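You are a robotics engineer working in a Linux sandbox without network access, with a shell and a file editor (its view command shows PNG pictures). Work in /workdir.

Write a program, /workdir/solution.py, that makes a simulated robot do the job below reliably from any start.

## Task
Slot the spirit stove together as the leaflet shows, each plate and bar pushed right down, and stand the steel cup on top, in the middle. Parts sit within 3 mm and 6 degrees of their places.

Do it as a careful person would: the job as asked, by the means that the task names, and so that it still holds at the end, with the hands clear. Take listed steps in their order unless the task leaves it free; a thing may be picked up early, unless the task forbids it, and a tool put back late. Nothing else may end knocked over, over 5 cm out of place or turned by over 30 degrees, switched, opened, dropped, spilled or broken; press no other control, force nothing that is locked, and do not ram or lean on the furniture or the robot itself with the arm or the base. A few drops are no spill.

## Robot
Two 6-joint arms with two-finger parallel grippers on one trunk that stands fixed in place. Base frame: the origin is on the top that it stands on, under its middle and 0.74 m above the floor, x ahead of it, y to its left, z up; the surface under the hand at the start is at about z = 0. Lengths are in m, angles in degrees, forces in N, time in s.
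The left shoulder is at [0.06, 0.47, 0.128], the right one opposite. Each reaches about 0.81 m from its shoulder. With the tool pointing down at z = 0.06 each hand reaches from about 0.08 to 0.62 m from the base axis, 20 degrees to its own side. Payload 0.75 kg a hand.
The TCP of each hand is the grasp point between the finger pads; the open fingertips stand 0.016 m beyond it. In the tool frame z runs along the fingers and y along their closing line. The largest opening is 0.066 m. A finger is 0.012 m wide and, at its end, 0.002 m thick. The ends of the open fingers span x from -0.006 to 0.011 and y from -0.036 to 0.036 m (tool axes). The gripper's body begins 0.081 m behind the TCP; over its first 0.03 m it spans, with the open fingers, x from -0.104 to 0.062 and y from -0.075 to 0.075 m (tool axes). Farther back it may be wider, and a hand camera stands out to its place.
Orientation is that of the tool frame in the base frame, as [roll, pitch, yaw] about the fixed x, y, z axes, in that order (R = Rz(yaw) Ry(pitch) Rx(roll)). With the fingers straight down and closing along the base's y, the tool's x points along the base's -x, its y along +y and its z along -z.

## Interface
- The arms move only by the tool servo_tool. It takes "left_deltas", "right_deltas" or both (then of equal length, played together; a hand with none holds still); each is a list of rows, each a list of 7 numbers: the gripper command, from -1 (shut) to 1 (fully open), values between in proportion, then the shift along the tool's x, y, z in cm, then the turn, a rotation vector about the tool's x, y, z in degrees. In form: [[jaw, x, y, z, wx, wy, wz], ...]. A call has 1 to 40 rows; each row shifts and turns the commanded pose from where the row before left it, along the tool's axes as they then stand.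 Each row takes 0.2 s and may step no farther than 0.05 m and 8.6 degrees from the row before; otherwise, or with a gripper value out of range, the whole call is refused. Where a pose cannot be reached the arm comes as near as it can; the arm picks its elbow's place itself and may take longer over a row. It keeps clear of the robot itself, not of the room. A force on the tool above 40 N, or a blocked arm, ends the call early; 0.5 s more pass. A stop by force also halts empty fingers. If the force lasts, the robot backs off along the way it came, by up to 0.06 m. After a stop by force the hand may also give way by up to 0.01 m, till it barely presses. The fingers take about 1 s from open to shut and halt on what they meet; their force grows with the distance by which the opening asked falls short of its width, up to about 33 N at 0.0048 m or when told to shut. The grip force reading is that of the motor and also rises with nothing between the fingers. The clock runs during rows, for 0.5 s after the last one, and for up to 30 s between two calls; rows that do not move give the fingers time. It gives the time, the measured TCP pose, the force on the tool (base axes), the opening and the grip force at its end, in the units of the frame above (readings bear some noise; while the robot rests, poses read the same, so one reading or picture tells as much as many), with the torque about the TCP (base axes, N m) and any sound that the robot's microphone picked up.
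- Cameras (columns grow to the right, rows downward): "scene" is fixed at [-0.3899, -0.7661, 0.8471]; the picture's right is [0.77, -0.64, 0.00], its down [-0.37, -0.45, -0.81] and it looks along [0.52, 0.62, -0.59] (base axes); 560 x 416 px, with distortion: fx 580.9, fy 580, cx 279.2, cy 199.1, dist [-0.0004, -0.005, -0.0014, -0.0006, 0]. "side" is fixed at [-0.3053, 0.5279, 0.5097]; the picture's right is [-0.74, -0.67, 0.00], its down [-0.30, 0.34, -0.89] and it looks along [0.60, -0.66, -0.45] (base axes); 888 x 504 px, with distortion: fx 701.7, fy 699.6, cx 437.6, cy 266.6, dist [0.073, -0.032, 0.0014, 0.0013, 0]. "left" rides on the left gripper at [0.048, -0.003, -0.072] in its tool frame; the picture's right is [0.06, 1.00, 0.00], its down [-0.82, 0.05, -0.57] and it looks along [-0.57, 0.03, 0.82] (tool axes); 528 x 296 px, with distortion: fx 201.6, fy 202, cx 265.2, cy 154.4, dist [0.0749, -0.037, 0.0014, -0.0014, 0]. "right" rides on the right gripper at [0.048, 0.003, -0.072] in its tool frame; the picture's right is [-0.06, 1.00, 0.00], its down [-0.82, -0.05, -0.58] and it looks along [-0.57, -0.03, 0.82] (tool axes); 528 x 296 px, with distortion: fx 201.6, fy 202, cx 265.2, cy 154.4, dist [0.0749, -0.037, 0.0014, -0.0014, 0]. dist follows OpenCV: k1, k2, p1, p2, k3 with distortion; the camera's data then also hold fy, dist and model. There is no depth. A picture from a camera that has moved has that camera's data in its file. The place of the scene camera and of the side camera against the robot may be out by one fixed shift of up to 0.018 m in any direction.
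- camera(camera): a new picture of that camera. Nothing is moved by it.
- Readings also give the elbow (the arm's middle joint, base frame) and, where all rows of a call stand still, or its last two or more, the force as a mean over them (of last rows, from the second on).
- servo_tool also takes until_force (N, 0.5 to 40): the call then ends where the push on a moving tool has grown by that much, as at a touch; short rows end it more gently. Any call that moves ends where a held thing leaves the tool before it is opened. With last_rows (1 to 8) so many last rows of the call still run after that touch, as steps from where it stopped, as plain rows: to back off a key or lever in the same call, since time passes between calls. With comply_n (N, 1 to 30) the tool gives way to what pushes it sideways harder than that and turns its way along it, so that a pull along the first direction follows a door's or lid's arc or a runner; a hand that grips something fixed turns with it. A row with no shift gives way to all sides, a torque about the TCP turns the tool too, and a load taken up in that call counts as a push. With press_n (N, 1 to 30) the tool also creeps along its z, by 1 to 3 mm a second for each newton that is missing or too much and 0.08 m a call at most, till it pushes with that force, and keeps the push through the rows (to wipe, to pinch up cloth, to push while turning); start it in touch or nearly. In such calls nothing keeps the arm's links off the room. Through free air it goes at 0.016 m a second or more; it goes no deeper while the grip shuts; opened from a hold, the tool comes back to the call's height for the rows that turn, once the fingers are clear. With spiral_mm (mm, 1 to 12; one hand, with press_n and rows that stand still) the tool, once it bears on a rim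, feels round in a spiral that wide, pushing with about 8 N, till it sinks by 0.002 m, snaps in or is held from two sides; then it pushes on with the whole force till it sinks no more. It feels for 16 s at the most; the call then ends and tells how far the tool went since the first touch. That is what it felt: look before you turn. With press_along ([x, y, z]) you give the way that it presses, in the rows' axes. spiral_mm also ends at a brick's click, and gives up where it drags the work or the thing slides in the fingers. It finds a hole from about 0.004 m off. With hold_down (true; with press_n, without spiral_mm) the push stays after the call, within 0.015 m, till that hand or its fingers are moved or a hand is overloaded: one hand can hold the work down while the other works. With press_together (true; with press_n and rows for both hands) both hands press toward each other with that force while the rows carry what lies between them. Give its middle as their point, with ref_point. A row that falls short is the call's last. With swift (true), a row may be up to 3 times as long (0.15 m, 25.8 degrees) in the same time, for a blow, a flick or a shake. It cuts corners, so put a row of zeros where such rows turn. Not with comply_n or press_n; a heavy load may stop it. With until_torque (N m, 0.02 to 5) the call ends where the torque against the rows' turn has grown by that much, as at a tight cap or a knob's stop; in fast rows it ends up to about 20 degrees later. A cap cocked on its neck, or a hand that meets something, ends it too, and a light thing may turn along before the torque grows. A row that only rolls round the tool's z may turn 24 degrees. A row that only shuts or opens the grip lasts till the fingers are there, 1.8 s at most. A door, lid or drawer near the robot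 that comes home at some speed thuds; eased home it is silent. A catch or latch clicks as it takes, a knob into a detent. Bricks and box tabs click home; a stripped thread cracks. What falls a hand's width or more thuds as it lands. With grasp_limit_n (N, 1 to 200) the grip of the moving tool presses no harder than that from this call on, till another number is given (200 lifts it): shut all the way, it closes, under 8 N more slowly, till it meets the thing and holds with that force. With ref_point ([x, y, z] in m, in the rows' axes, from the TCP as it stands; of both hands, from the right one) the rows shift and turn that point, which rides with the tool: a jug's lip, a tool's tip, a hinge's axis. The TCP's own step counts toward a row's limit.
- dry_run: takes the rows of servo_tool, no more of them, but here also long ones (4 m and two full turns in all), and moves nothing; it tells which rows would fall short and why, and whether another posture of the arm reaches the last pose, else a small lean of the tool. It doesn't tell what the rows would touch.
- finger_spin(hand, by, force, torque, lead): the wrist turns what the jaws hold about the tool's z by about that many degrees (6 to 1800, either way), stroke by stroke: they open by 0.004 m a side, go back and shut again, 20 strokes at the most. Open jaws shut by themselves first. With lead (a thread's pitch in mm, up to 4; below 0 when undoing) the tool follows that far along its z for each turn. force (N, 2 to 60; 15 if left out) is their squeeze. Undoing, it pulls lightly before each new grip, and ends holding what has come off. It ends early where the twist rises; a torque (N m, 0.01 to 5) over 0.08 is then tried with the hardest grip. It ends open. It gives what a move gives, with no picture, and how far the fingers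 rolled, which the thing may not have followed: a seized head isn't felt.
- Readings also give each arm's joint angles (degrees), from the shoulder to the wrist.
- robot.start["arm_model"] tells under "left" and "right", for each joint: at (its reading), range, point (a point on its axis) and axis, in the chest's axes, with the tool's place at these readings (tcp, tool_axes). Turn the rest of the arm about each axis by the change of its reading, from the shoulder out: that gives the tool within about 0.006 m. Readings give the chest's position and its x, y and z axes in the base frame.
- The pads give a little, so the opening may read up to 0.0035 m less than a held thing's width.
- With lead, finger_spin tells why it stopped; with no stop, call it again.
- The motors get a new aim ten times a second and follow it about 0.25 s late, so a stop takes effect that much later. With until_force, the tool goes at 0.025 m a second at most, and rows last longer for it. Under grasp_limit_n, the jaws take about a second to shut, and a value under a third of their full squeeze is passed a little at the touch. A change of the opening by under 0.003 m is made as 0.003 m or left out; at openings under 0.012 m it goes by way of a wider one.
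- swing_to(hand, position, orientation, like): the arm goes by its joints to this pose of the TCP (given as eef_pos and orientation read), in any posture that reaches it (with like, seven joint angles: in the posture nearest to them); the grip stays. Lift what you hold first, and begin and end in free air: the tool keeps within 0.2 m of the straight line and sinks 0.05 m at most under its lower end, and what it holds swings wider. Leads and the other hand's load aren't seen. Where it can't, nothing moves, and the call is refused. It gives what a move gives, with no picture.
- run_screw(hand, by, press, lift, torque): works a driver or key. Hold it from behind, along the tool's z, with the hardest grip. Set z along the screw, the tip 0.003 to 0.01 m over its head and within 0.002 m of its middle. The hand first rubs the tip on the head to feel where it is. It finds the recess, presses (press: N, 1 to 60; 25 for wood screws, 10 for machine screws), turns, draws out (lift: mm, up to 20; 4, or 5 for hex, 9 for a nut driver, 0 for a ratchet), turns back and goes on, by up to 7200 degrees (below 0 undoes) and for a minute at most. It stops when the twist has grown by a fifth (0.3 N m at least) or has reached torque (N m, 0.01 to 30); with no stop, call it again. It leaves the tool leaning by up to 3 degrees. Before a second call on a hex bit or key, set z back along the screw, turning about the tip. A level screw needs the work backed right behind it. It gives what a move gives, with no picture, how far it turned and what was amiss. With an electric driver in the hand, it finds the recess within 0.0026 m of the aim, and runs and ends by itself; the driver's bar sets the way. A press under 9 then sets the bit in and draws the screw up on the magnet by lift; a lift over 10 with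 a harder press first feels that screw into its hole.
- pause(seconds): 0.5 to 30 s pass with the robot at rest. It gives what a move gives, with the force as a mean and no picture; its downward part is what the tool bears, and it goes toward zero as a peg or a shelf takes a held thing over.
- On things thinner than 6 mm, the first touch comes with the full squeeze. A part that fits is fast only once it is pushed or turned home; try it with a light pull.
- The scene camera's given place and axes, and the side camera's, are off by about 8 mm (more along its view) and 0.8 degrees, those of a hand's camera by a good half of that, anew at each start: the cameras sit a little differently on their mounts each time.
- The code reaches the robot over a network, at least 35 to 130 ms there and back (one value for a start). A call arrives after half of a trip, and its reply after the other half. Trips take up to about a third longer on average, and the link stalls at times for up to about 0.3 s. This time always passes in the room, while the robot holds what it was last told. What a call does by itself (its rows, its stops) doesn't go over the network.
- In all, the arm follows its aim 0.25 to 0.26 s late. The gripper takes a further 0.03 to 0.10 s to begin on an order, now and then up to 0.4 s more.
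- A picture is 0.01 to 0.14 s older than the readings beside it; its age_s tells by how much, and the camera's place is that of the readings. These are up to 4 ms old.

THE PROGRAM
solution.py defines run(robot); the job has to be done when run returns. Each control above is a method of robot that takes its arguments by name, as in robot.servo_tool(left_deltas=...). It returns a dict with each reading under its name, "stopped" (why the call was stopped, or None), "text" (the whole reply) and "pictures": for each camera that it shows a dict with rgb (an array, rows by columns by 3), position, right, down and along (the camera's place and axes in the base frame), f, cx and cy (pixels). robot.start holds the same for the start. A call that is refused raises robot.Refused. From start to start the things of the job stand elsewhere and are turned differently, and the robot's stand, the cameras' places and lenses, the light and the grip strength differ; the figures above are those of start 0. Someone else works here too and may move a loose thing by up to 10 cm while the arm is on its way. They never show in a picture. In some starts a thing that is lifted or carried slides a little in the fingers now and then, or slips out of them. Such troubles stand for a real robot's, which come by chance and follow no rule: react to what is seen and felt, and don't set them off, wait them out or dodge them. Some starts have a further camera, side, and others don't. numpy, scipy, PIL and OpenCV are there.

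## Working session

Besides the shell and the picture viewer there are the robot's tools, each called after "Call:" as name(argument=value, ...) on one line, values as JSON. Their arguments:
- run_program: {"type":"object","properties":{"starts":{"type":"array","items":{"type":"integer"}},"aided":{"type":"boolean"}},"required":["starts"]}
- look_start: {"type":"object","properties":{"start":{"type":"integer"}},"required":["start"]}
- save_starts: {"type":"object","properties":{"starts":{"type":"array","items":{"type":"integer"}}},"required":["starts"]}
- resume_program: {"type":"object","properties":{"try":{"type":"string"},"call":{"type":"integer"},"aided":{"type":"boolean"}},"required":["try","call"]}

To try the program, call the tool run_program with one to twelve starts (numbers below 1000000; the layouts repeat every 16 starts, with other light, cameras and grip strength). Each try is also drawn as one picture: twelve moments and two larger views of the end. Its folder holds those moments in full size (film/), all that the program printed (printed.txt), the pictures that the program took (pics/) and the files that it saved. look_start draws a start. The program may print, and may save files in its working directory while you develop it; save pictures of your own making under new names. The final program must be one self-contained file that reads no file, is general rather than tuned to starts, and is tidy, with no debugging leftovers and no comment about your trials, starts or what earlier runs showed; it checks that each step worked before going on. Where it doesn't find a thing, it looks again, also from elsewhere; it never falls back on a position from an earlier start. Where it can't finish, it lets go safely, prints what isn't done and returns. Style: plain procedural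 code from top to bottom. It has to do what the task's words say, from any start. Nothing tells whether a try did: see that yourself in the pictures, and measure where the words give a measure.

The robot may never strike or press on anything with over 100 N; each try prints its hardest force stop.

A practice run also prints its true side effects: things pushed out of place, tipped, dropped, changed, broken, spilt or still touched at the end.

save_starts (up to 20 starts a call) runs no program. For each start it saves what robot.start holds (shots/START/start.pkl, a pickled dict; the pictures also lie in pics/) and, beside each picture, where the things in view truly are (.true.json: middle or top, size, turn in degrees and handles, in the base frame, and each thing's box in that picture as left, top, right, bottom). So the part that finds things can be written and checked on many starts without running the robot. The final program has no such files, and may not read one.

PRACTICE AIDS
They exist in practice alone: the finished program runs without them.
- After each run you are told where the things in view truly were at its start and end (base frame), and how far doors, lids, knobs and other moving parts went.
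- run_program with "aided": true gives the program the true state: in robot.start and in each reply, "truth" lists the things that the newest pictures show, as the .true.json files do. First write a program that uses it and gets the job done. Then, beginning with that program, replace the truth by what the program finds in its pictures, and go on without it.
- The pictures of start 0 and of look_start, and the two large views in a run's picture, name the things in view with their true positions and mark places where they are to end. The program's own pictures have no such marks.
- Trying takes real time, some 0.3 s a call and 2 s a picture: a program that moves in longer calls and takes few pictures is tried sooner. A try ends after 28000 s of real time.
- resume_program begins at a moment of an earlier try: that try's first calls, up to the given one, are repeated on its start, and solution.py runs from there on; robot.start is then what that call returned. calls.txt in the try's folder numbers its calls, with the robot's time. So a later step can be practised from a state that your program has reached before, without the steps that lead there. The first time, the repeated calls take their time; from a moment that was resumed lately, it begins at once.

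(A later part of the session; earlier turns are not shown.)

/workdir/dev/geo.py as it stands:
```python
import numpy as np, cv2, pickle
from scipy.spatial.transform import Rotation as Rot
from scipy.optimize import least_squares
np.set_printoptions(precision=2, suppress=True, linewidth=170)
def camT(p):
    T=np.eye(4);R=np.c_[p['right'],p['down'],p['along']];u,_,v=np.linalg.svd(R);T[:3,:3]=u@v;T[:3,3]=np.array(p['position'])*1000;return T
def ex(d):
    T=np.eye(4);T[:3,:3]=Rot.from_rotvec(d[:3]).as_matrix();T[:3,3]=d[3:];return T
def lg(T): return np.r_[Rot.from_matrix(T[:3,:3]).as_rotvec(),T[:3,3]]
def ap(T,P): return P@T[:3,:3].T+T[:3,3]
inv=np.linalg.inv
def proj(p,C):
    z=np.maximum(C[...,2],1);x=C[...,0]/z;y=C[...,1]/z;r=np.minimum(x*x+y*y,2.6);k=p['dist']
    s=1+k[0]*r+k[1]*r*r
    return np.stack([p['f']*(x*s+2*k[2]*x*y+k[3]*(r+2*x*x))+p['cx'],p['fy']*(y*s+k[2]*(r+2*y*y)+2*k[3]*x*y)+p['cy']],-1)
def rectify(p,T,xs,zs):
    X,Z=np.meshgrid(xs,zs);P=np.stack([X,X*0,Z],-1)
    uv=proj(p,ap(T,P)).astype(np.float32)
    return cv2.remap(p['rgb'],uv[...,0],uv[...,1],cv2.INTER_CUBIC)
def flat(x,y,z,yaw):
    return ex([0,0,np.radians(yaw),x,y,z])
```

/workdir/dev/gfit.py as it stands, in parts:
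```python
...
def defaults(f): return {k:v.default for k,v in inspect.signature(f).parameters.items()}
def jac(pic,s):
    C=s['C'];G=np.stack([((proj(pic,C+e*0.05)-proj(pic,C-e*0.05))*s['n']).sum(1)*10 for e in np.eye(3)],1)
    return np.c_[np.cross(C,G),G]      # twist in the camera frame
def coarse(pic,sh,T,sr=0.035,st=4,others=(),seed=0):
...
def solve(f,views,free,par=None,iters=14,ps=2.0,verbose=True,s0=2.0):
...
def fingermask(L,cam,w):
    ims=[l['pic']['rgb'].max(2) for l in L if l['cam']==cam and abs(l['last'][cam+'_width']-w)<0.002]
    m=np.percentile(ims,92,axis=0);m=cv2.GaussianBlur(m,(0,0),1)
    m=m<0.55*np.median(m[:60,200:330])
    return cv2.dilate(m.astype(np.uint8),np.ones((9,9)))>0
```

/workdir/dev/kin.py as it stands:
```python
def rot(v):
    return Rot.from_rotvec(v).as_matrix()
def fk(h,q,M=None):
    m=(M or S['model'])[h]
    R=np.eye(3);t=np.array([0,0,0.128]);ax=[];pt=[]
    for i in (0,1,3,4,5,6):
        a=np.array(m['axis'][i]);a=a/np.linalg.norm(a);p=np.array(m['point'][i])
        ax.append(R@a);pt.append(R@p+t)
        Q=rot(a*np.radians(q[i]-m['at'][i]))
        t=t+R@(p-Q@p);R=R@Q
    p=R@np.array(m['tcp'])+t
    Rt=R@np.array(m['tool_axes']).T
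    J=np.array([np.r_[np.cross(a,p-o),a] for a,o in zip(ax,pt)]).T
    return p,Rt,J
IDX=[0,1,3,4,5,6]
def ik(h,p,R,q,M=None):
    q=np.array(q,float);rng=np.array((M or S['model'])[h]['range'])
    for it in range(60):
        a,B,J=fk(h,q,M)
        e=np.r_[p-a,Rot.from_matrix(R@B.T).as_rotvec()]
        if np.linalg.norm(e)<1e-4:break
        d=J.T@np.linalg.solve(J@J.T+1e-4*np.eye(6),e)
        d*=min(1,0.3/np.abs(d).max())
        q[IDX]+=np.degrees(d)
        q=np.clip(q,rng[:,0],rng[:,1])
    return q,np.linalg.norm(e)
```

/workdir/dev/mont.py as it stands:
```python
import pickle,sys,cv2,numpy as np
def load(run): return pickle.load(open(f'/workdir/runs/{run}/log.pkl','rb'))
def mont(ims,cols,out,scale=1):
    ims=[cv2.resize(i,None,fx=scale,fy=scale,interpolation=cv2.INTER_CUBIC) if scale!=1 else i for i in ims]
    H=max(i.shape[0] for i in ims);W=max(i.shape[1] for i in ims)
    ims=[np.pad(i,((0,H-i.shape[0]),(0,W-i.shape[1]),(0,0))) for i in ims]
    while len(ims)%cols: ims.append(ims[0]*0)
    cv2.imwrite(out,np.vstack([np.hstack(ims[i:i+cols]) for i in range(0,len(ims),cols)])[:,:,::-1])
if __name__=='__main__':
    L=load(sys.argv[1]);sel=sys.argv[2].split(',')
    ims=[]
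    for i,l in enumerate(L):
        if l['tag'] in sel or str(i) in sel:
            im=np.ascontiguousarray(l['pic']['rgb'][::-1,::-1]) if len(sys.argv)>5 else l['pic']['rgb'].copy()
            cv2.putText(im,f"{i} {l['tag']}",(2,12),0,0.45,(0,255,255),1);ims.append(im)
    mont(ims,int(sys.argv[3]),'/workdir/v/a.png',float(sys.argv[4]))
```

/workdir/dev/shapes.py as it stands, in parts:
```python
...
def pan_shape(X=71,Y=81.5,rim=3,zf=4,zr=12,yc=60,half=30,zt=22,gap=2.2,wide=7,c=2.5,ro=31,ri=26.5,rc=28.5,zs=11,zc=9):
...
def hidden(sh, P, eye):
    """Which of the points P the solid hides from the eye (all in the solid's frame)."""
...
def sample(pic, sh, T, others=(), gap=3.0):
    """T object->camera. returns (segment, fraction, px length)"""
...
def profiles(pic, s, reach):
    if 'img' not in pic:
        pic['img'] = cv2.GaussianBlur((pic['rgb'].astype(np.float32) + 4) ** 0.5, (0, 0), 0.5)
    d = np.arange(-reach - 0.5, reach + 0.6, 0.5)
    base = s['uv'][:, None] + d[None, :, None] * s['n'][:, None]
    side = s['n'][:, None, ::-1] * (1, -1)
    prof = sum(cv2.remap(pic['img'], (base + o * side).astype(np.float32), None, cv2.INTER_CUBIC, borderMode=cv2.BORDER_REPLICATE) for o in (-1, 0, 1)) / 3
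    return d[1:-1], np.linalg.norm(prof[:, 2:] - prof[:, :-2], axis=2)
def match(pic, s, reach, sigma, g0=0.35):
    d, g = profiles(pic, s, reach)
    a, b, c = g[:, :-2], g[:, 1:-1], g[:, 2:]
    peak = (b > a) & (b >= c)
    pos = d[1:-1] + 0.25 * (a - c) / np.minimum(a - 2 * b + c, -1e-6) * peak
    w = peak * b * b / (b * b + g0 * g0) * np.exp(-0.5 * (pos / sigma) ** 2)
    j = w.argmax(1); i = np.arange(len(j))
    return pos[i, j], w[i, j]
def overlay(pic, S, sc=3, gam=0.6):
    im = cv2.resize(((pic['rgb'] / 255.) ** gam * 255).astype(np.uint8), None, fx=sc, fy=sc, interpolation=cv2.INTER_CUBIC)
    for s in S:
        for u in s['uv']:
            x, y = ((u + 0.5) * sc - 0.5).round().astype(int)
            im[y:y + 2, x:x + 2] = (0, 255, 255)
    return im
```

```bash
cd /workdir/dev; python3 - <<'EOF'
s=open('shapes.py').read()
s=s.replace("cv2.GaussianBlur((pic['rgb'].astype(np.float32) + 4) ** 0.5, (0, 0), 0.5)","cv2.GaussianBlur(pic['rgb'].astype(np.float32), (0, 0), 0.5)")
s=s.replace("""    return d[1:-1], np.linalg.norm(prof[:, 2:] - prof[:, :-2], axis=2)""","""    level = 2 * np.sqrt(prof.mean((1, 2)) + 4)
    return d[1:-1], np.linalg.norm(prof[:, 2:] - prof[:, :-2], axis=2) / level[:, None]""")
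open('shapes.py','w').write(s)
s=open('gfit.py').read()
s+='''
def loadrun(run):
    L=load(run);L0=L[0];L=L[1:]
    M={c:fingermask(L,c,0.066) for c in('left','right')}
    for l in L: l['pic']['mask']=M[l['cam']]
    return L0,L
def truth(l,name,sg=0,L0=None):
    t=[t for t in l['r']['truth']+(L0['truth'] if L0 else []) if t['name']==name and t['centre'][1]*sg>=0][0]
    return flat(t['centre'][0]*1000,t['centre'][1]*1000,t['foot_top_z'][0]*1000,t['yaw']+(90 if name in('stove pan','plate rest') else 0))
def score(pic,sh,T,others=()):
    s=sample(pic,sh,T,others);r,w=match(pic,s,3,0.7);return (w*s['len']).sum()/max(1,s['len'].sum())
def best(f,par,pic,T0,others=(),n=3):
    out=[]
    for k in range(n):
        v=dict(pic=pic,T=coarse(pic,f(**par),T0,others=others,seed=k),others=others);solve(f,[v],[],par,iters=7,verbose=False,s0=1.5)
        out.append((score(pic,f(**par),v['T'],others),k,v))
    return max(out)[2]
'''
open('gfit.py','w').write(s)
EOF
cat > g3.py <<'EOF'
from gfit import *
par=dict(zf=6.5,zr=12.5,gap=1.8,c=2.1,ro=33,rc=30.8,ri=28.8,zs=13,zc=11)
V=[]
for run in('007_start5','007_start11'):
    L0,L=loadrun(run)
    print([ (i,truth(l,'stove pan',0,L0)[:2,3].round()) for i,l in enumerate(L) if i<3 or (truth(l,'stove pan',0,L0)!=truth(L[i-1],'stove pan',0,L0)).any()][:6])
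    for l in L:
        if l['tag']=='pan':
            W=truth(l,'stove pan');v=best(pan_shape,par,l['pic'],inv(camT(l['pic']))@W);v.update(W=W,run=run,l=l,model=L0['model']);V.append(v)
G=[v for v in V if score(v['pic'],pan_shape(**par),v['T'])>0.5];print(len(G),len(V))
par=solve(pan_shape,G,[k for k in defaults(pan_shape) if k not in('yc','zt')],par,iters=12,s0=1)
pickle.dump((par,V),open('panviews.pkl','wb'))
EOF
time python3 g3.py
```

```text
[(0, array([202.,  11.])), (1, array([202.,  11.])), (2, array([202.,  11.]))]
[(0, array([268.,   5.])), (1, array([239., -68.])), (2, array([239., -68.]))]
64 64
pan_shape {'X': 71.21, 'Y': 81.86, 'rim': 3.13, 'zf': 6.45, 'zr': 12.76, 'half': 30.03, 'gap': 1.66, 'wide': 6.94, 'c': 2.05, 'ro': 32.81, 'ri': 28.68, 'rc': 30.77, 'zs': 12.89, 'zc': 11.34} 
  rms/fit [[0.45 0.46 0.34 0.34 0.41 0.41 0.3  0.4  0.32 0.44 0.36 0.34 0.3  0.32 0.47 0.33 0.45 0.36 0.35 0.31 0.38 0.35 0.43 0.41 0.42 0.47 0.33 0.38 0.38 0.36 0.39 0.34 0.3
  0.45 0.38 0.42 0.44 0.42 0.46 0.38 0.45 0.36 0.4  0.32 0.36 0.33 0.28 0.28 0.39 0.48 0.4  0.39 0.33 0.39 0.43 0.34 0.36 0.42 0.37 0.32 0.44 0.42 0.37 0.35]
 [0.7  0.64 0.77 0.77 0.7  0.73 0.8  0.67 0.78 0.67 0.74 0.82 0.81 0.78 0.64 0.82 0.61 0.72 0.69 0.72 0.64 0.68 0.64 0.64 0.66 0.62 0.68 0.66 0.69 0.67 0.64 0.72 0.78
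  0.64 0.69 0.68 0.68 0.67 0.69 0.75 0.66 0.7  0.71 0.79 0.76 0.8  0.79 0.79 0.71 0.6  0.69 0.64 0.72 0.67 0.62 0.7  0.71 0.66 0.71 0.77 0.61 0.62 0.64 0.66]]
real	1m6.403s
user	1m54.440s
sys	0m1.952s
```

```bash
cd /workdir/dev; cat > k1.py <<'EOF'
from gfit import *
S={}
exec(open('kin.py').read())
par,V=pickle.load(open('panviews.pkl','rb'))
def axes(h,q,M):
    m=M[h];R=np.eye(3);t=np.array([0,0,0.128]);out=[]
    for i in (0,1,3,4,5,6):
        a=np.array(m['axis'][i]);a=a/np.linalg.norm(a);p=np.array(m['point'][i])
        out.append((R@a,(R@p+t)*1000));Q=rot(a*np.radians(q[i]-m['at'][i]));t=t+R@(p-Q@p);R=R@Q
    return out
for run in('007_start5','007_start11'):
  for h in('left','right'):
    vs=[v for v in V if v['run']==run and v['l']['cam']==h and (v['W']==[u for u in V if u['run']==run][-1]['W']).all()]
    D=[]
    for v in vs:
        r=v['l']['last'];q=r[h+'_joint angles'];A=axes(h,q,v['model']);C=camT(v['pic']);tcp=np.array(r[h+'_eef_pos'])*1000
        # gravity torques: lumps at elbow, wrist, hand
        lumps=[(1,A[2][1],0.9),(2,A[3][1],0.6),(3,A[4][1],0.3),(5,A[4][1]*0.55+tcp*0.45,0.9)]
        tg=[sum(m*9.8*A[j][0]@np.cross((p-A[j][1])/1000,[0,0,-1]) for k,p,m in lumps if k>=j) for j in range(6)]
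        F=np.array(r[h+'_force']);Tq=np.array(r[h+'_wrist_torque'])
        tf=[A[j][0]@(Tq+np.cross((tcp-A[j][1])/1000,F)) for j in range(6)]
        D.append((A,C,np.array(tg),np.array(tf),v))
    def res(x,use):
        out=[]
        for A,C,tg,tf,v in D:
            d=x[:6]+use[0]*x[15:21]*tg+use[1]*x[21:27]*np.tanh(tf/np.array([1,1,1,.1,.1,.02]))+use[2]*x[27:33]*np.tanh(tg/0.05)
            T=np.eye(4)
            for (a,p),dj in zip(A,np.radians(d)):
                Q=np.eye(4);Q[:3,:3]=rot(a*dj);Q[:3,3]=p-Q[:3,:3]@p;T=T@Q
            T=T@C@ex(np.r_[np.radians(x[6:9]),x[9:12]])
            E=lg(inv(v['W']@flat(x[12],x[13],0,x[14]))@T@v['T']);out.append(E*([57.3]*3+[1]*3))
        return np.array(out)
    pr=np.array([2]*6+[.45]*3+[4]*3+[.4,.4,.4]+[.3,.3,.5,2,2,2]+[.5]*6+[.5]*6)
    print(run,h,len(vs),'raw',res(np.zeros(33),(0,0,0)).std(0))
    for use in((0,0,0),(1,0,0),(1,1,0),(1,0,1),(1,1,1)):
        o=least_squares(lambda x:np.r_[(res(x,use)/[.2,.2,.15,.4,.4,.4]).ravel(),x/pr],np.zeros(33),loss='soft_l1')
        x=o.x;print(' ',use,'rms',res(x,use).std(0),'off',x[:6].round(1),'mnt',x[6:12].round(1))
        if use==(1,1,1):print('     sag',x[15:21],'fr',x[21:27],'gb',x[27:33]);
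    if h=='left' and run=='007_start5': print(np.c_[res(x,use),[d[2] for d in D],[d[3] for d in D]])
EOF
time python3 k1.py
```

```text
007_start5 left 16 raw [0.78 1.63 0.35 2.53 2.36 1.67]
  (0, 0, 0) rms [0.44 1.29 0.32 0.37 0.35 0.77] off [ 0.5 -0.3  0.4 -0.2 -1.3 -4. ] mnt [ 0.1  0.4  0.5 -3.2 -0.6  6.9]
  (1, 0, 0) rms [0.43 1.32 0.32 0.34 0.33 0.77] off [ 0.5 -0.8  0.6 -0.1 -1.2 -3.9] mnt [ 0.1  0.4  0.6 -3.1 -1.6  8.4]
  (1, 1, 0) rms [0.44 1.29 0.31 0.36 0.3  0.64] off [ 0.5 -0.1  0.7 -0.1 -1.3 -4. ] mnt [ 0.1  0.4  0.6 -3.3 -1.4  8.2]
  (1, 0, 1) rms [0.43 1.31 0.32 0.35 0.31 0.75] off [ 0.5 -0.8  0.6 -0.1 -1.2 -3.8] mnt [ 0.1  0.4  0.5 -3.2 -1.6  8.4]
  (1, 1, 1) rms [0.43 1.29 0.31 0.38 0.26 0.64] off [ 0.5 -0.1  0.8 -0.1 -1.3 -3.9] mnt [ 0.1  0.4  0.6 -3.3 -1.4  8.2]
     sag [-0.   -0.06 -0.04  0.75  0.05  0.01] fr [ 0.   -0.04  0.18  0.04 -0.07 -0.07] gb [-0.   -0.01  0.05 -0.03  0.09  0.01]
[[-0.14 -2.72 -0.06  0.26 -0.31 -0.87  0.    9.2   4.64 -0.15  0.03 -0.   -0.23 -2.87 -2.03 -0.01 -0.01 -0.08]
 [-0.08  1.02 -0.02  0.2   0.02  0.26  0.    8.87  4.46  0.09  0.1  -0.    0.38 -0.23 -5.04 -0.04 -3.24  0.08]
 [ 0.21 -0.45 -0.01 -0.07  0.1   0.61  0.   10.79  4.5   0.07 -0.2   0.   -0.13  2.38  5.58  0.28  4.07 -0.03]
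 [-0.2   0.42  0.01 -0.26 -0.2  -0.08  0.    8.93  4.61 -0.04 -0.    0.   -0.13 -0.92 -5.12 -0.01 -3.29  0.04]
 [ 0.03  1.12 -0.12 -0.02  0.03 -0.8   0.    8.07  4.54  0.04  0.16  0.    0.01 -0.1  -4.9  -0.05 -3.06  0.03]
 [ 0.26 -1.75  0.13  0.5  -0.13 -1.11  0.   11.27  4.55 -0.03 -0.11 -0.    0.36  2.92  5.91 -0.07  4.99 -0.01]
 [ 0.11  0.05 -0.01 -0.76  0.24  0.    0.    8.75  4.64 -0.1   0.05  0.   -0.08 -0.63 -5.07  0.17 -3.3  -0.03]
 [ 0.22 -0.76  0.18  1.03  0.09 -0.38  0.   10.33  4.57  0.16 -0.07 -0.   -0.62  1.96  5.24  0.4   3.37 -0.  ]
 [ 0.02 -0.86  0.03 -0.07 -0.14  1.09  0.   10.23  4.52  0.01 -0.13  0.    0.18  2.22  5.8   0.01  3.6  -0.01]
 [-1.5   2.25 -1.15  0.04 -0.48 -0.31  0.   10.8   4.49  0.06 -0.18  0.   -1.    2.11  5.55 -0.07  3.81 -0.03]
 [ 0.28  1.82  0.37 -0.31 -0.12 -0.7   0.   11.3   4.55  0.1  -0.12 -0.   -1.1   3.11  6.06  0.04  4.99 -0.05]
 [ 0.44  0.28 -0.   -0.12 -0.03  0.72  0.   11.05  4.49 -0.25 -0.2   0.    2.06  1.89  5.46 -0.19  4.2   0.04]
 [-0.28  0.22  0.1  -0.14  0.08  0.5   0.    8.9   4.72 -0.1   0.13 -0.   -0.66 -0.45 -4.99  0.13 -3.33 -0.02]
 [ 0.13 -0.29 -0.   -0.08 -0.1   0.94  0.   10.74  4.51 -0.13 -0.18 -0.    0.89  2.1   5.42  0.02  4.13  0.01]
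 [-0.47 -1.97 -0.18  0.28  0.19  0.09  0.    9.69  4.47 -0.04 -0.03  0.   -0.36 -0.58 -5.33  0.09 -3.68 -0.  ]
 [-0.06 -0.01 -0.09  0.04  0.72  0.    0.   10.    4.48 -0.35 -0.11 -0.    1.98  1.26  4.62 -0.58  3.03 -0.02]]
007_start5 right 16 raw [0.58 0.96 0.16 1.77 2.46 0.87]
  (0, 0, 0) rms [0.3  0.91 0.11 0.31 0.3  0.57] off [ 0.4  0.4 -0.  -0.8 -0.7 -0.2] mnt [ 0.6 -0.2 -0.2  3.4 -0.  -1.9]
  (1, 0, 0) rms [0.3  0.91 0.12 0.3  0.3  0.47] off [ 0.4  0.3  0.7 -0.8 -0.5 -0.1] mnt [ 0.6 -0.2 -0.2  3.3 -0.2 -1.8]
  (1, 1, 0) rms [0.3  0.89 0.11 0.29 0.28 0.47] off [ 0.4  0.3  0.7 -0.8 -0.6 -0.1] mnt [ 0.6 -0.2 -0.2  3.4 -0.1 -1.8]
  (1, 0, 1) rms [0.3  0.91 0.12 0.3  0.3  0.47] off [ 0.4  0.3  0.7 -0.8 -0.6 -0.1] mnt [ 0.6 -0.2 -0.2  3.3 -0.2 -1.8]
  (1, 1, 1) rms [0.3  0.88 0.11 0.28 0.26 0.47] off [ 0.4  0.3  0.7 -0.8 -0.5 -0. ] mnt [ 0.6 -0.2 -0.2  3.4 -0.2 -1.7]
     sag [ 0.    0.01 -0.18 -0.86  0.38  0.01] fr [-0.03 -0.02  0.02  0.06  0.01 -0.  ] gb [0.   0.02 0.04 0.05 0.   0.01]
007_start11 left 15 raw [0.75 1.88 0.41 1.99 3.05 2.54]
  (0, 0, 0) rms [0.55 1.77 0.26 0.58 0.76 1.98] off [-0.5 -0.2  0.   1.9 -0.2  2. ] mnt [ 0.3  0.1 -0.  -0.3  2.  -7.1]
  (1, 0, 0) rms [0.57 1.78 0.26 0.61 0.69 1.87] off [-0.5 -0.9 -0.4  1.8 -0.2  1.9] mnt [ 0.3  0.1 -0.  -0.4  1.9 -7.5]
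  (1, 1, 0) rms [0.56 1.8  0.28 0.54 0.66 1.88] off [-0.5 -1.4 -1.1  1.8 -0.2  1.8] mnt [ 0.3  0.1 -0.  -0.3  2.  -7.5]
  (1, 0, 1) rms [0.57 1.74 0.28 0.44 0.37 1.93] off [-0.5 -0.8 -0.5  1.8  0.   1.9] mnt [ 0.3  0.1 -0.  -0.2  1.4 -7.3]
  (1, 1, 1) rms [0.56 1.75 0.28 0.39 0.34 1.97] off [-0.5 -1.6 -0.7  1.8  0.   1.9] mnt [ 0.3  0.1 -0.1 -0.1  1.3 -7.1]
     sag [-0.    0.15  0.1  -1.4   3.64  0.  ] fr [-0.03  0.   -0.14  0.03  0.17  0.03] gb [-0.   -0.08 -0.04  0.21 -0.34  0.  ]
007_start11 right 16 raw [1.   1.66 0.5  2.79 1.44 1.86]
  (0, 0, 0) rms [0.89 1.57 0.5  0.55 0.69 1.6 ] off [-0.2  0.3 -0.1  0.2  0.1  1.8] mnt [0.  0.3 0.3 1.  0.1 5. ]
  (1, 0, 0) rms [0.9  1.55 0.51 0.56 0.7  1.33] off [-0.2  1.8  0.4  0.2  0.1  1.9] mnt [-0.   0.3  0.3  0.9  0.8  3.9]
  (1, 1, 0) rms [0.89 1.55 0.49 0.61 0.69 1.23] off [-0.2  1.6  0.   0.2  0.   1.8] mnt [0.  0.3 0.3 0.9 0.9 3.7]
  (1, 0, 1) rms [0.9  1.53 0.51 0.56 0.69 1.32] off [-0.2  1.8  0.8  0.2  0.   1.9] mnt [-0.   0.3  0.3  0.9  1.   3.6]
  (1, 1, 1) rms [0.89 1.53 0.5  0.61 0.7  1.22] off [-0.2  1.6  0.4  0.2 -0.   1.8] mnt [0.  0.3 0.3 0.9 1.2 3.3]
     sag [ 0.   -0.1  -0.15  0.17 -1.37  0.  ] fr [-0.03 -0.07 -0.05  0.02  0.06  0.14] gb [-0.    0.08  0.03 -0.15  0.12  0.  ]
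real	0m25.991s
user	0m24.810s
sys	0m0.175s
```

```bash
cd /workdir/dev; cat > k2.py <<'EOF'
from gfit import *
par,V=pickle.load(open('panviews.pkl','rb'))
sh=pan_shape(**par);ims=[]
for v in V[:16]:
    pic=v['pic'];E=lg(inv(v['W'])@camT(pic)@v['T'])*([57.3]*3+[1]*3)
    eye=inv(v['T'])[:3,3]
    sc=[]
    for a in(-3,-2,-1,0,1,2,3):
        u=dict(pic=pic,T=v['T']@ex([0,np.radians(a),0,0,0,0]));solve(pan_shape,[u],[],par,iters=8,verbose=False,s0=1)
        sc.append((np.degrees(lg(inv(v['T'])@u['T'])[1]),score(pic,sh,u['T'])))
    print(E.round(1),eye.round(),np.array(sc).T[0].round(1),np.array(sc).T[1],v['l']['last']['stopped'],pic['age_s'])
mont([overlay(v['pic'],[v['s']]) for v in (V[0],V[9])],1,'/workdir/v/a.png',0.8)
EOF
python3 k2.py
```

```text
[ 1.8 -2.2  3.2  0.1  2.8  4.7] [ 32. -31. 193.] [-0.1 -0.   0.1  0.2  0.5  0.6  3.3] [0.7  0.7  0.7  0.7  0.7  0.69 0.81] None 0.016
[0.1 2.2 3.6 1.4 8.7 3.6] [-55.  45. 130.] [-2.  -2.  -1.  -0.1 -0.   0.1  1.5] [0.7  0.7  0.65 0.64 0.64 0.63 0.55] None 0.025
[ 1.2 -0.5  3.7  4.3  6.6  7.2] [ -7.  19. 214.] [ 0. -0. -0.  0. -0. -0. -0.] [0.77 0.77 0.77 0.77 0.77 0.77 0.77] None 0.014
[1.3 1.7 3.6 5.3 7.3 4.5] [ 29.  71. 194.] [-0. -0. -0. -0. -0. -0. -0.] [0.77 0.77 0.77 0.77 0.77 0.77 0.77] None 0.044
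[0.5 2.9 3.4 2.4 9.6 2.3] [-41.  75. 151.] [-2.5 -0.2 -0.1 -0.  -0.  -0.   0.4] [0.72 0.7  0.7  0.7  0.7  0.7  0.6 ] None 0.029
[ 1.9 -2.5  3.5 -0.6  2.4  4.4] [ 12. -93. 206.] [-0.1 -0.  -0.   0.   0.   0.1  0.3] [0.73 0.73 0.73 0.73 0.73 0.73 0.73] None 0.024
[ 1.2  0.5  3.4 -1.3  6.8  4.9] [-41.   0. 198.] [ 0.  0.  0.  0.  0.  0. -0.] [0.8 0.8 0.8 0.8 0.8 0.8 0.8] None 0.037
[ 0.3 -1.5  3.8 -1.5  4.9  4.3] [-82. -53. 151.] [-1.2 -1.1 -1.  -0.   0.   2.4  2.8] [0.67 0.67 0.67 0.67 0.67 0.67 0.63] None 0.023
[ 1.5 -0.5  3.7  5.5  7.3  7.2] [ -2.  31. 174.] [ 0. -0. -0. -0.  0. -0.  0.] [0.79 0.79 0.79 0.79 0.79 0.79 0.79] None 0.031
[-0.5  2.2  2.5  3.9  6.2  6.2] [-27.  10. 162.] [-3.2 -0.  -0.  -0.  -0.   0.   0. ] [0.73 0.67 0.67 0.67 0.66 0.67 0.66] None 0.044
[ 1.   0.7  3.9 -2.6  3.5  4.1] [-59. -99. 193.] [-2.7 -0.  -0.  -0.  -0.  -0.  -0. ] [0.71 0.74 0.74 0.74 0.74 0.74 0.74] None 0.029
[2.6 0.5 3.1 0.8 6.  8.1] [ 11. -21. 181.] [-0. -0. -0. -0. -0. -0. -0.] [0.82 0.82 0.82 0.82 0.82 0.82 0.82] None 0.038
[ 1.1  0.9  3.6 -2.1  4.1  5.6] [ -6. -33. 205.] [-0. -0. -0. -0. -0. -0. -0.] [0.81 0.81 0.81 0.81 0.81 0.81 0.81] None 0.047
[ 1.7 -0.3  3.4  2.  10.2  7.8] [-38.  -4. 226.] [-0.  0. -0. -0. -0. -0. -0.] [0.78 0.78 0.78 0.78 0.78 0.78 0.78] None 0.039
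[ 0.8 -2.1  3.4 -0.2  3.1  4.6] [-11. -30. 143.] [-0.7 -0.3 -0.1  0.3  0.8  2.1  2.3] [0.63 0.64 0.64 0.65 0.66 0.7  0.71] None 0.044
[ 2.1  1.5  2.7 -0.4  7.8  7.8] [ 18.   9. 180.] [-0. -0. -0. -0.  0. -0.  0.] [0.82 0.82 0.82 0.82 0.82 0.82 0.82] None 0.03
```

```bash
cd /workdir/dev; cat > fit1.py <<'EOF'
from gfit import *
def skew(v):
    return np.array([[0, -v[2], v[1]], [v[2], 0, -v[0]], [-v[1], v[0], 0]])
def adjoint(T):
    A = np.zeros((6, 6)); A[:3, :3] = A[3:, 3:] = T[:3, :3]; A[3:, :3] = skew(T[:3, 3]) @ T[:3, :3]
    return A
def candidates(pic, sh, T, s, reach, tint):
    if 'img' not in pic:
        pic['img'] = cv2.GaussianBlur(pic['rgb'].astype(np.float32), (0, 0), 0.5)
    d = np.arange(-reach - 1.5, reach + 1.6, 0.5)
    base = s['uv'][:, None] + d[None, :, None] * s['n'][:, None]
    side = s['n'][:, None, ::-1] * (1, -1)
    prof = sum(cv2.remap(pic['img'], (base + o * side).astype(np.float32), None, cv2.INTER_CUBIC, borderMode=cv2.BORDER_REPLICATE) for o in (-1, 0, 1)) / 3
    prof = np.maximum(prof, 0)
    g = np.linalg.norm(prof[:, 4:-2] - prof[:, 2:-4], axis=2)
    g = np.linalg.norm(prof[:, 2:] - prof[:, :-2], axis=2)
    a, b, c = g[:, 1:-3], g[:, 2:-2], g[:, 3:-1]
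    peak = (b > a) & (b >= c)
    pos = d[3:-3] + 0.25 * (a - c) / np.minimum(a - 2 * b + c, -1e-6) * peak
    level = 4 * (prof[:, 3:-3].mean(2) + 4)
    w = peak * b * b / (b * b + 0.4 ** 2 * level)
    if tint is not None:
        eye = inv(T)[:3, 3]
        step = (s['n'] * s['C'][:, 2:] / pic['f'] * 1.0) @ T[:2, :3]
        inside = [hidden(sh, eye + (s['P'] + k * step - eye) * 3, eye) for k in (-1, 1)]
        sign = inside[1].astype(float) - inside[0]
        ch = np.log(prof + 10) @ np.array(tint)
        jump = ch[:, 6:] - ch[:, :-6]
        w = w * np.where(sign[:, None] != 0, 0.1 + 1.4 * np.clip(jump * sign[:, None], 0, 1), 0.15 + 0.85 * np.exp(-(jump / 0.7) ** 2))
        s['sign'] = sign
    return d[3:-3], pos, w
def table(d, pos, w, sigma):
    """For every offset of a sample: the place and weight of the picture edge that it would take."""
    best, at = np.zeros_like(w), pos.copy()
    m = min(int(6 * sigma), len(d) - 1)
    for k in range(-m, m + 1):
        src, dst = slice(max(k, 0), len(d) + min(k, 0)), slice(max(-k, 0), len(d) + min(-k, 0))
        v = w[:, src] * np.exp(-0.5 * ((pos[:, src] - d[dst]) / sigma) ** 2)
        better = v > best[:, dst]
        best[:, dst] = np.where(better, v, best[:, dst])
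        at[:, dst] = np.where(better, pos[:, src], at[:, dst])
    return at, best
def fit(pic, sh, T0, cov, others=(), tint=None, starts=150):
    rng = np.random.default_rng(0)
    e, U = np.linalg.eigh(cov)
    L = U * np.sqrt(np.maximum(e, 1e-12))
    x = np.zeros(6)
    for rnd in range(3):
        T = T0 @ ex(L @ x)
        s = sample(pic, sh, T, others, 4 if rnd < 2 else 3)
        if len(s['uv']) < 8:
            return None
        J6 = jac(pic, s) @ adjoint(T)
        J = J6 @ L
        spread = np.median(np.linalg.norm(J, axis=1))
        if rnd == 0:
            X = np.r_[[x], rng.normal(size=(starts, 6)) * 1.2]
            reach = int(np.clip(3 * spread + 3, 6, 40))
            sigmas = [g for g in (6, 3.5) if g < spread] + [2, 1.2, 0.8]
        elif rnd == 1:
            C = inv(np.eye(6) + J.T @ J / len(J) * 6 / min(spread, 3) ** 2)
            X = np.r_[[x], rng.multivariate_normal(x, C, starts)]
            reach, sigmas = 8, [1.2, 0.8]
        else:
            X, reach, sigmas = x[None], 3, [0.8, 0.7]
        d, pos, w = candidates(pic, sh, T, s, reach, tint)
        i = np.arange(len(J))
        JJ = (J[:, :, None] * J[:, None]).reshape(-1, 36)
        for sigma in sigmas:
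            at, wt = table(d, pos, w, sigma)
            wt = wt * s['len'][:, None] / 12
            wt[:, [0, -1]] = 0
            for it in range(4):
                k = np.clip((((X - x) @ J.T - d[0]) * 2 + 0.5).astype(int), 0, len(d) - 1)
                W = wt[i, k]
                if it == 3:
                    break
                v = (0.6 * sigma) ** -2
                X = np.linalg.solve((W @ JJ).reshape(-1, 6, 6) * v + np.eye(6), ((W * (at[i, k] + J @ x)) @ J * v)[..., None])[..., 0]
            order = np.argsort(0.5 * (X ** 2).sum(1) - W.sum(1) / 0.36)
            X, W = X[order[:max(len(X) // 2, 1)]], W[order[0]]
        x = X[0]
    return dict(T=T0 @ ex(L @ x), info=(J6 * W[:, None]).T @ J6 / 0.42 ** 2, score=W.sum() * 12 / s['len'].sum(), length=s['len'].sum(), far=np.linalg.norm(x), s=s)
EOF
cat > k3.py <<'EOF'
from fit1 import *
import time
par,V=pickle.load(open('panviews.pkl','rb'))
par=dict(X=71,Y=81.6,rim=3,zf=6.3,zr=12.7,half=30,gap=1.75,wide=7,c=2,ro=32.8,ri=28.7,rc=30.8,zs=13,zc=11.2)
sh=pan_shape(**par);t=time.time()
for v in V:
    pic=v['pic'];T0=inv(camT(pic))@v['W']
    A=adjoint(inv(T0));cov=A@np.diag([.02**2]*3+[4**2]*3)@A.T+np.diag([.02**2]*3+[3**2]*3)
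    o=fit(pic,sh,T0,cov,tint=np.array([-1,0,1])/0.4)
    if v['run']=='007_start5' and v['l']['cam']=='left':print((lg(inv(v['W'])@camT(pic)@o['T'])*([57.3]*3+[1]*3)).round(1),round(o['score'],2),round(score(pic,sh,o['T']),2),round(score(pic,sh,v['T']),2),np.sqrt(np.diag(inv(o['info'])))*([57.3]*3+[1]*3))
    v['T']=o['T']
print((time.time()-t)/len(V))
par=solve(pan_shape,V,[k for k in defaults(pan_shape) if k not in('yc','zt')],par,iters=8,s0=0.8)
pickle.dump((par,V),open('panviews.pkl','wb'))
EOF
export OMP_NUM_THREADS=1 OPENBLAS_NUM_THREADS=1; time python3 k3.py;  python3 k1.py | grep -v "^ \?\[\|1, 0, 1"
```

```text
[ 1.2  1.1  3.5 -0.4  2.5  6.2] 0.78 0.79 0.7 [0.12 0.15 0.06 0.04 0.04 0.1 ]
[0.9 0.1 3.6 1.6 8.9 4.4] 0.68 0.69 0.65 [0.06 0.08 0.04 0.03 0.02 0.06]
[ 1.3 -0.5  3.6  4.3  6.6  7.4] 0.74 0.76 0.75 [0.14 0.18 0.06 0.05 0.03 0.1 ]
[1.5 1.8 3.5 5.3 7.4 4.7] 0.74 0.76 0.76 [0.09 0.15 0.05 0.05 0.04 0.11]
[ 1.3  0.3  3.6  2.7 10.2  3.8] 0.7 0.71 0.7 [0.07 0.11 0.07 0.04 0.05 0.08]
[ 0.8 -0.3  3.7 -1.3  1.3  6.9] 0.73 0.75 0.73 [0.09 0.18 0.06 0.05 0.06 0.11]
[ 1.2  0.5  3.4 -1.4  6.8  5.3] 0.78 0.78 0.78 [0.11 0.12 0.05 0.04 0.03 0.08]
[ 0.4  1.   3.7 -2.6  4.8  5. ] 0.63 0.67 0.67 [0.1  0.09 0.06 0.06 0.03 0.09]
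[ 1.5 -0.5  3.7  5.5  7.3  7.6] 0.74 0.76 0.75 [0.1  0.13 0.06 0.04 0.04 0.07]
[ 1.4 -1.   3.8  4.1  6.4  8.1] 0.69 0.7 0.67 [0.09 0.12 0.07 0.04 0.04 0.07]
[ 0.9  0.8  3.8 -2.7  3.3  4.6] 0.71 0.75 0.74 [0.1  0.16 0.06 0.06 0.07 0.15]
[2.6 0.6 3.1 0.9 6.  8.4] 0.8 0.8 0.79 [0.11 0.13 0.05 0.04 0.03 0.07]
[ 1.   0.8  3.5 -2.1  4.1  6. ] 0.79 0.8 0.79 [0.11 0.16 0.05 0.05 0.03 0.09]
[ 1.8 -0.4  3.3  1.9 10.2  8.2] 0.76 0.77 0.77 [0.15 0.17 0.06 0.05 0.04 0.11]
[ 1.1  0.1  3.8 -0.5  3.   6.3] 0.65 0.66 0.66 [0.06 0.08 0.03 0.03 0.02 0.05]
[ 2.1  1.5  2.7 -0.3  7.7  8.1] 0.79 0.79 0.78 [0.09 0.1  0.04 0.04 0.03 0.06]
0.14423703402280807
pan_shape {'X': 71.24, 'Y': 81.74, 'rim': 3.05, 'zf': 6.58, 'zr': 13.33, 'half': 30.01, 'gap': 1.67, 'wide': 6.94, 'c': 2.04, 'ro': 32.79, 'ri': 28.63, 'rc': 30.76, 'zs': 12.8, 'zc': 11.18} 
  rms/fit [[0.31 0.31 0.33 0.34 0.34 0.32 0.28 0.42 0.28 0.37 0.36 0.33 0.28 0.32 0.35 0.32 0.38 0.32 0.33 0.31 0.38 0.34 0.41 0.35 0.38 0.39 0.33 0.38 0.39 0.35 0.35 0.31 0.3
  0.38 0.37 0.37 0.42 0.42 0.37 0.36 0.36 0.35 0.34 0.31 0.35 0.29 0.26 0.28 0.33 0.45 0.39 0.37 0.29 0.39 0.35 0.29 0.28 0.36 0.33 0.31 0.44 0.29 0.26 0.35]
 [0.82 0.7  0.78 0.78 0.72 0.78 0.82 0.65 0.81 0.75 0.74 0.82 0.83 0.78 0.76 0.82 0.64 0.74 0.69 0.72 0.64 0.68 0.64 0.67 0.69 0.65 0.69 0.66 0.68 0.68 0.66 0.75 0.79
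  0.68 0.68 0.69 0.61 0.67 0.71 0.77 0.7  0.71 0.72 0.79 0.76 0.82 0.79 0.79 0.76 0.59 0.67 0.66 0.74 0.66 0.63 0.72 0.75 0.67 0.73 0.76 0.61 0.68 0.66 0.66]]
007_start5 left 16 raw [0.47 0.66 0.27 2.7  2.51 1.46]
  (0, 0, 0) rms [0.17 0.48 0.08 0.16 0.23 0.47] off [ 0.5 -0.1  0.  -0.1 -1.1 -2.9] mnt [-0.2 -0.1  0.  -1.5 -1.1  6.2]
  (1, 0, 0) rms [0.17 0.51 0.08 0.19 0.23 0.46] off [ 0.4 -0.6  0.8 -0.1 -1.  -2.9] mnt [-0.1 -0.1  0.1 -1.6 -1.9  7.5]
  (1, 1, 0) rms [0.17 0.5  0.07 0.2  0.23 0.43] off [ 0.4 -0.3  0.7 -0.1 -1.  -2.9] mnt [-0.2 -0.1  0.1 -1.6 -1.9  7.4]
  (1, 1, 1) rms [0.16 0.49 0.07 0.22 0.22 0.42] off [ 0.4 -0.3  0.8 -0.1 -1.  -2.8] mnt [-0.2 -0.1  0.  -1.7 -1.8  7.4]
     sag [-0.   -0.01 -0.13  0.85 -0.18 -0.01] fr [-0.02 -0.01  0.07 -0.02 -0.06  0.03] gb [-0.   -0.02  0.05 -0.06  0.06 -0.01]
007_start5 right 16 raw [0.64 0.72 0.13 1.83 2.37 0.87]
  (0, 0, 0) rms [0.33 0.48 0.08 0.19 0.24 0.46] off [ 0.4  0.3  0.1 -0.8 -0.8 -0.6] mnt [ 0.7 -0.3 -0.3  3.7  0.  -1.7]
  (1, 0, 0) rms [0.32 0.48 0.09 0.18 0.26 0.41] off [ 0.4  0.2  0.8 -0.8 -0.7 -0.6] mnt [ 0.7 -0.3 -0.3  3.7 -0.3 -1.2]
  (1, 1, 0) rms [0.32 0.48 0.09 0.18 0.25 0.43] off [ 0.4  0.1  0.7 -0.8 -0.7 -0.6] mnt [ 0.7 -0.3 -0.3  3.7 -0.3 -1.2]
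  (1, 1, 1) rms [0.31 0.48 0.09 0.19 0.25 0.44] off [ 0.4  0.1  0.6 -0.8 -0.7 -0.5] mnt [ 0.7 -0.3 -0.3  3.8 -0.4 -1.2]
     sag [ 0.    0.01 -0.12  0.16  0.54  0.01] fr [-0.    0.01 -0.02  0.01  0.01  0.02] gb [-0.    0.01  0.03  0.01 -0.06  0.02]
007_start11 left 15 raw [0.42 0.58 0.31 2.16 2.64 2.33]
  (0, 0, 0) rms [0.37 0.57 0.09 1.05 0.57 1.7 ] off [-0.7 -0.2 -0.1  2.1 -0.2  1.5] mnt [ 0.   0.2  0.1 -0.7  0.4 -5.4]
  (1, 0, 0) rms [0.39 0.49 0.1  1.17 0.58 1.29] off [-0.7 -1.2 -1.5  2.1 -0.4  1.5] mnt [ 0.   0.2  0.1 -0.8  0.5 -5.8]
  (1, 1, 0) rms [0.4  0.47 0.1  1.24 0.58 1.1 ] off [-0.7 -2.  -2.   2.1 -0.4  1.5] mnt [ 0.   0.2  0.1 -0.8  0.5 -5.8]
  (1, 1, 1) rms [0.39 0.47 0.11 1.25 0.58 1.1 ] off [-0.7 -1.9 -2.   2.1 -0.5  1.5] mnt [ 0.   0.2  0.1 -0.8  0.6 -5.9]
     sag [-0.    0.16  0.52  0.06 -0.79 -0.  ] fr [ 0.02 -0.1   0.02  0.03  0.   -0.02] gb [-0.   -0.09 -0.09 -0.02  0.   -0.01]
007_start11 right 16 raw [0.58 1.   0.23 2.66 1.55 1.09]
  (0, 0, 0) rms [0.42 0.88 0.21 0.27 0.26 0.55] off [-0.1  0.2  0.1  0.2 -0.2  1.3] mnt [-0.2  0.1  0.1  1.5 -1.2  5.9]
  (1, 0, 0) rms [0.38 0.85 0.2  0.26 0.28 0.5 ] off [-0.1  0.9  0.4  0.1 -0.1  1.4] mnt [-0.2  0.1  0.1  1.4 -0.8  5.3]
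  (1, 1, 0) rms [0.39 0.85 0.19 0.27 0.28 0.48] off [-0.1  0.9  0.4  0.1 -0.1  1.4] mnt [-0.2  0.1  0.1  1.4 -0.7  5.1]
  (1, 1, 1) rms [0.39 0.85 0.19 0.26 0.28 0.48] off [-0.1  0.9  0.4  0.1 -0.1  1.4] mnt [-0.2  0.1  0.1  1.4 -0.7  5.1]
     sag [ 0.   -0.05 -0.12 -0.28 -0.21 -0.01] fr [-0.   -0.03  0.03  0.01 -0.04  0.11] gb [-0.    0.05  0.02 -0.02  0.01 -0.01]
real	0m14.545s
user	0m13.618s
sys	0m0.354s
```

```bash
cd /workdir/dev; export OMP_NUM_THREADS=1 OPENBLAS_NUM_THREADS=1; sed -i "s/if h=='left' and run=='007_start5': print.*/if run=='007_start11': print(np.c_[res(x,use),[inv(d[4]['T'])[:3,3] for d in D],[d[4]['l']['last'][h+'_joint angles'] for d in D]].round(1))/; s/for use in((0,0,0),(1,0,0),(1,1,0),(1,0,1),(1,1,1))/for use in((1,0,0),)/" k1.py; python3 k1.py | tail -36
cat > k4.py <<'EOF'
from fit1 import *
par,V=pickle.load(open('panviews.pkl','rb'))
ims=[]
for i in (23,26):
    pic=V[i]['pic'];print(inv(V[i]['T'])[:3,3])
    a=overlay(pic,[],5,0.6);b=overlay(pic,[V[i]['s']],5,0.6)
    u=V[i]['s']['uv'];c=proj(pic,ap(V[i]['T'],np.array([[x,y,12.] for x in(-71,71) for y in(-81,81)])))
    c=[p for p in c if 40<p[0]<490 and 25<p[1]<170 and not pic['mask'][int(p[1]),int(p[0])]]
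    print(c)
for v in V:
    pic=v['pic'];c=proj(pic,ap(v['T'],np.array([[x,y,12.] for x in(-71,71) for y in(-81,81)])));z=ap(v['T'],np.array([[x,y,12.] for x in(-71,71) for y in(-81,81)]))[:,2]
    for p,zz in zip(c,z):
        if 40<p[0]<490 and 25<p[1]<170 and not pic['mask'][int(p[1]),int(p[0])] and zz<125 and len(ims)<12:
            x,y=(p*7).astype(int);ims.append(overlay(pic,[],7,0.6)[y-170:y+170,x-200:x+200]);ims.append(overlay(pic,[v['s']],7,0.6)[y-170:y+170,x-200:x+200])
mont(ims,4,'/workdir/v/a.png')
EOF
python3 k4.py >/dev/null
```

```text
  (1, 0, 0) rms [0.32 0.48 0.09 0.18 0.26 0.41] off [ 0.4  0.2  0.8 -0.8 -0.7 -0.6] mnt [ 0.7 -0.3 -0.3  3.7 -0.3 -1.2]
007_start11 left 15 raw [0.42 0.58 0.31 2.16 2.64 2.33]
  (1, 0, 0) rms [0.39 0.49 0.1  1.17 0.58 1.29] off [-0.7 -1.2 -1.5  2.1 -0.4  1.5] mnt [ 0.   0.2  0.1 -0.8  0.5 -5.8]
[[  -0.4    1.    -0.1   -0.     0.    -0.4  -98.7   73.5  142.2   69.    26.5    0.    82.8   -6.7   62.7   27.8]
 [   0.2   -0.1   -0.2    0.1   -0.    -0.3  -38.2   89.1  227.1   67.8   52.2    0.    24.6   -7.7  116.6  -11.2]
 [   0.3   -0.5    0.1   -0.3   -0.     0.6  -48.7  158.3  203.4   61.3   28.1    0.    68.9    3.    83.6  -38.8]
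 [  -0.2    0.7   -0.1    4.6   -1.2   -4.3 -113.3  110.1  164.7   66.6   19.8    0.    89.6   -1.2   58.3    4.6]
 [  -0.5    0.5   -0.1   -0.    -1.8   -1.3  -54.5  188.9  209.3   55.    21.9    0.    77.6   16.1   77.7  -55.7]
 [   0.4    0.    -0.1    0.2    0.4    0.3    2.5  156.4  208.5   60.1   37.9    0.    50.8    6.5   95.6  -67.1]
 [   0.5   -0.5    0.2    0.1    0.2    0.5  -44.2   51.6  212.    62.4   25.9    0.    73.7    8.5   78.    94.9]
 [   0.6    0.1   -0.2   -0.5   -0.    -0.1  -41.4  -23.2  159.7   74.3   39.2    0.    57.5  -12.    86.6  109.9]
 [   0.1   -0.5    0.1   -0.2    0.    -0.1  -44.9  101.7  189.7   67.7   40.6    0.    52.3   -2.    96.6  -28.9]
 [   0.2   -0.7   -0.1   -0.1    0.3   -0.6  -45.5   77.1  177.1   69.    47.7    0.    42.7   -5.9  102.3   -8.5]
 [   0.4    0.1    0.    -0.1    0.1    0.3    3.4   52.4  216.6   62.1   26.7    0.    72.     8.7   73.2  134. ]
 [  -0.8   -0.1    0.1    0.    -0.1    1.8   -9.4   41.2  172.2   63.2   33.2    0.    67.4    2.6   80.2  113.7]
 [   0.    -0.2    0.1    0.4    0.4    0.7  -10.3   97.5  198.3   53.    41.6    0.    54.7   26.5   92.7   51.3]
 [  -0.2    0.3    0.1    0.     0.    -0.2    5.7    2.8  225.1   70.7   35.9    0.    52.    -3.5   93.   161.1]
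 [   0.3   -0.8    0.1   -0.3   -0.1    0.2  -35.3   80.3  219.5   58.8   29.6    0.    66.1    8.4   85.7   74.3]]
007_start11 right 16 raw [0.58 1.   0.23 2.66 1.55 1.09]
  (1, 0, 0) rms [0.38 0.85 0.2  0.26 0.28 0.5 ] off [-0.1  0.9  0.4  0.1 -0.1  1.4] mnt [-0.2  0.1  0.1  1.4 -0.8  5.3]
[[  -0.1   -0.2    0.    -0.3   -0.2   -0.1   -8.5  108.6  190.5   55.4   52.6    0.    30.9   20.7  105.8   74. ]
 [   0.8   -2.    -0.6   -0.3   -0.2   -1.4   72.5  -18.9  154.    58.4   11.9    0.   100.    13.5   51.3  -57.4]
 [  -0.3   -2.1   -0.3   -0.5    0.3    0.3  -18.5   47.7  175.9   70.3   44.2    0.    45.8   -9.8   96.3   -8.3]
 [  -0.6    0.9   -0.2    0.2   -0.3   -0.4  -99.8   78.9  118.5   73.6   40.6    0.    60.2  -15.6   81.7  105.6]
 [   0.3    0.2    0.1    0.3    0.2    0.9  -22.2   13.4  133.5   71.3   35.6    0.    68.8  -10.4   80.9   -5. ]
 [  -0.6    0.5   -0.1    0.2    0.5   -0.6 -109.4   35.6  178.7   74.2   27.6    0.    71.8   -9.    75.2   95.8]
 [   0.1    0.     0.1    0.1    0.1    0.2  -36.2   -8.2  140.6   68.2   18.4    0.    93.6   -7.8   52.1   50.1]
 [  -0.2    0.4    0.1    0.3    0.1    0.2   55.7   -0.2  215.    57.    21.6    0.    74.7   12.7   80.7  -31.9]
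 [   0.    -0.    -0.1   -0.2   -0.     0.1   -8.1   66.1  208.1   58.7   48.9    0.    33.    15.4  108.7   33.4]
 [   0.1    0.5    0.3    0.4   -0.2   -0.3   27.2   -6.9  129.8   59.    20.3    0.    93.1   13.9   52.   -13.3]
 [  -0.3   -0.3    0.1    0.     0.2    0.2  -15.8   50.3  172.1   70.    14.4    0.    99.7  -11.4   46.2 -165.3]
 [   0.2    0.1   -0.1   -0.2   -0.3    0.3    3.7   -7.1  145.9   67.1   18.9    0.    91.5    2.9   53.6  -28.1]
 [  -0.9    1.3   -0.    -0.3   -0.5   -0.6  -58.9  109.   147.2   68.9   36.1    0.    64.    -8.    79.9  147.8]
 [   0.1   -0.2    0.     0.2    0.4    0.1  -71.6   73.7  150.2   69.1   43.9    0.    48.9   -8.3   93.7   76.5]
 [   0.1    0.1    0.1   -0.1    0.     0.4  -40.7   25.6  120.8   68.1   33.6    0.    72.8   -5.9   71.5   36.6]
 [  -0.3   -0.1    0.     0.1    0.2   -0.     7.1   59.9  225.3   59.2   12.8    0.    90.9   15.3   60.   154.2]]
```

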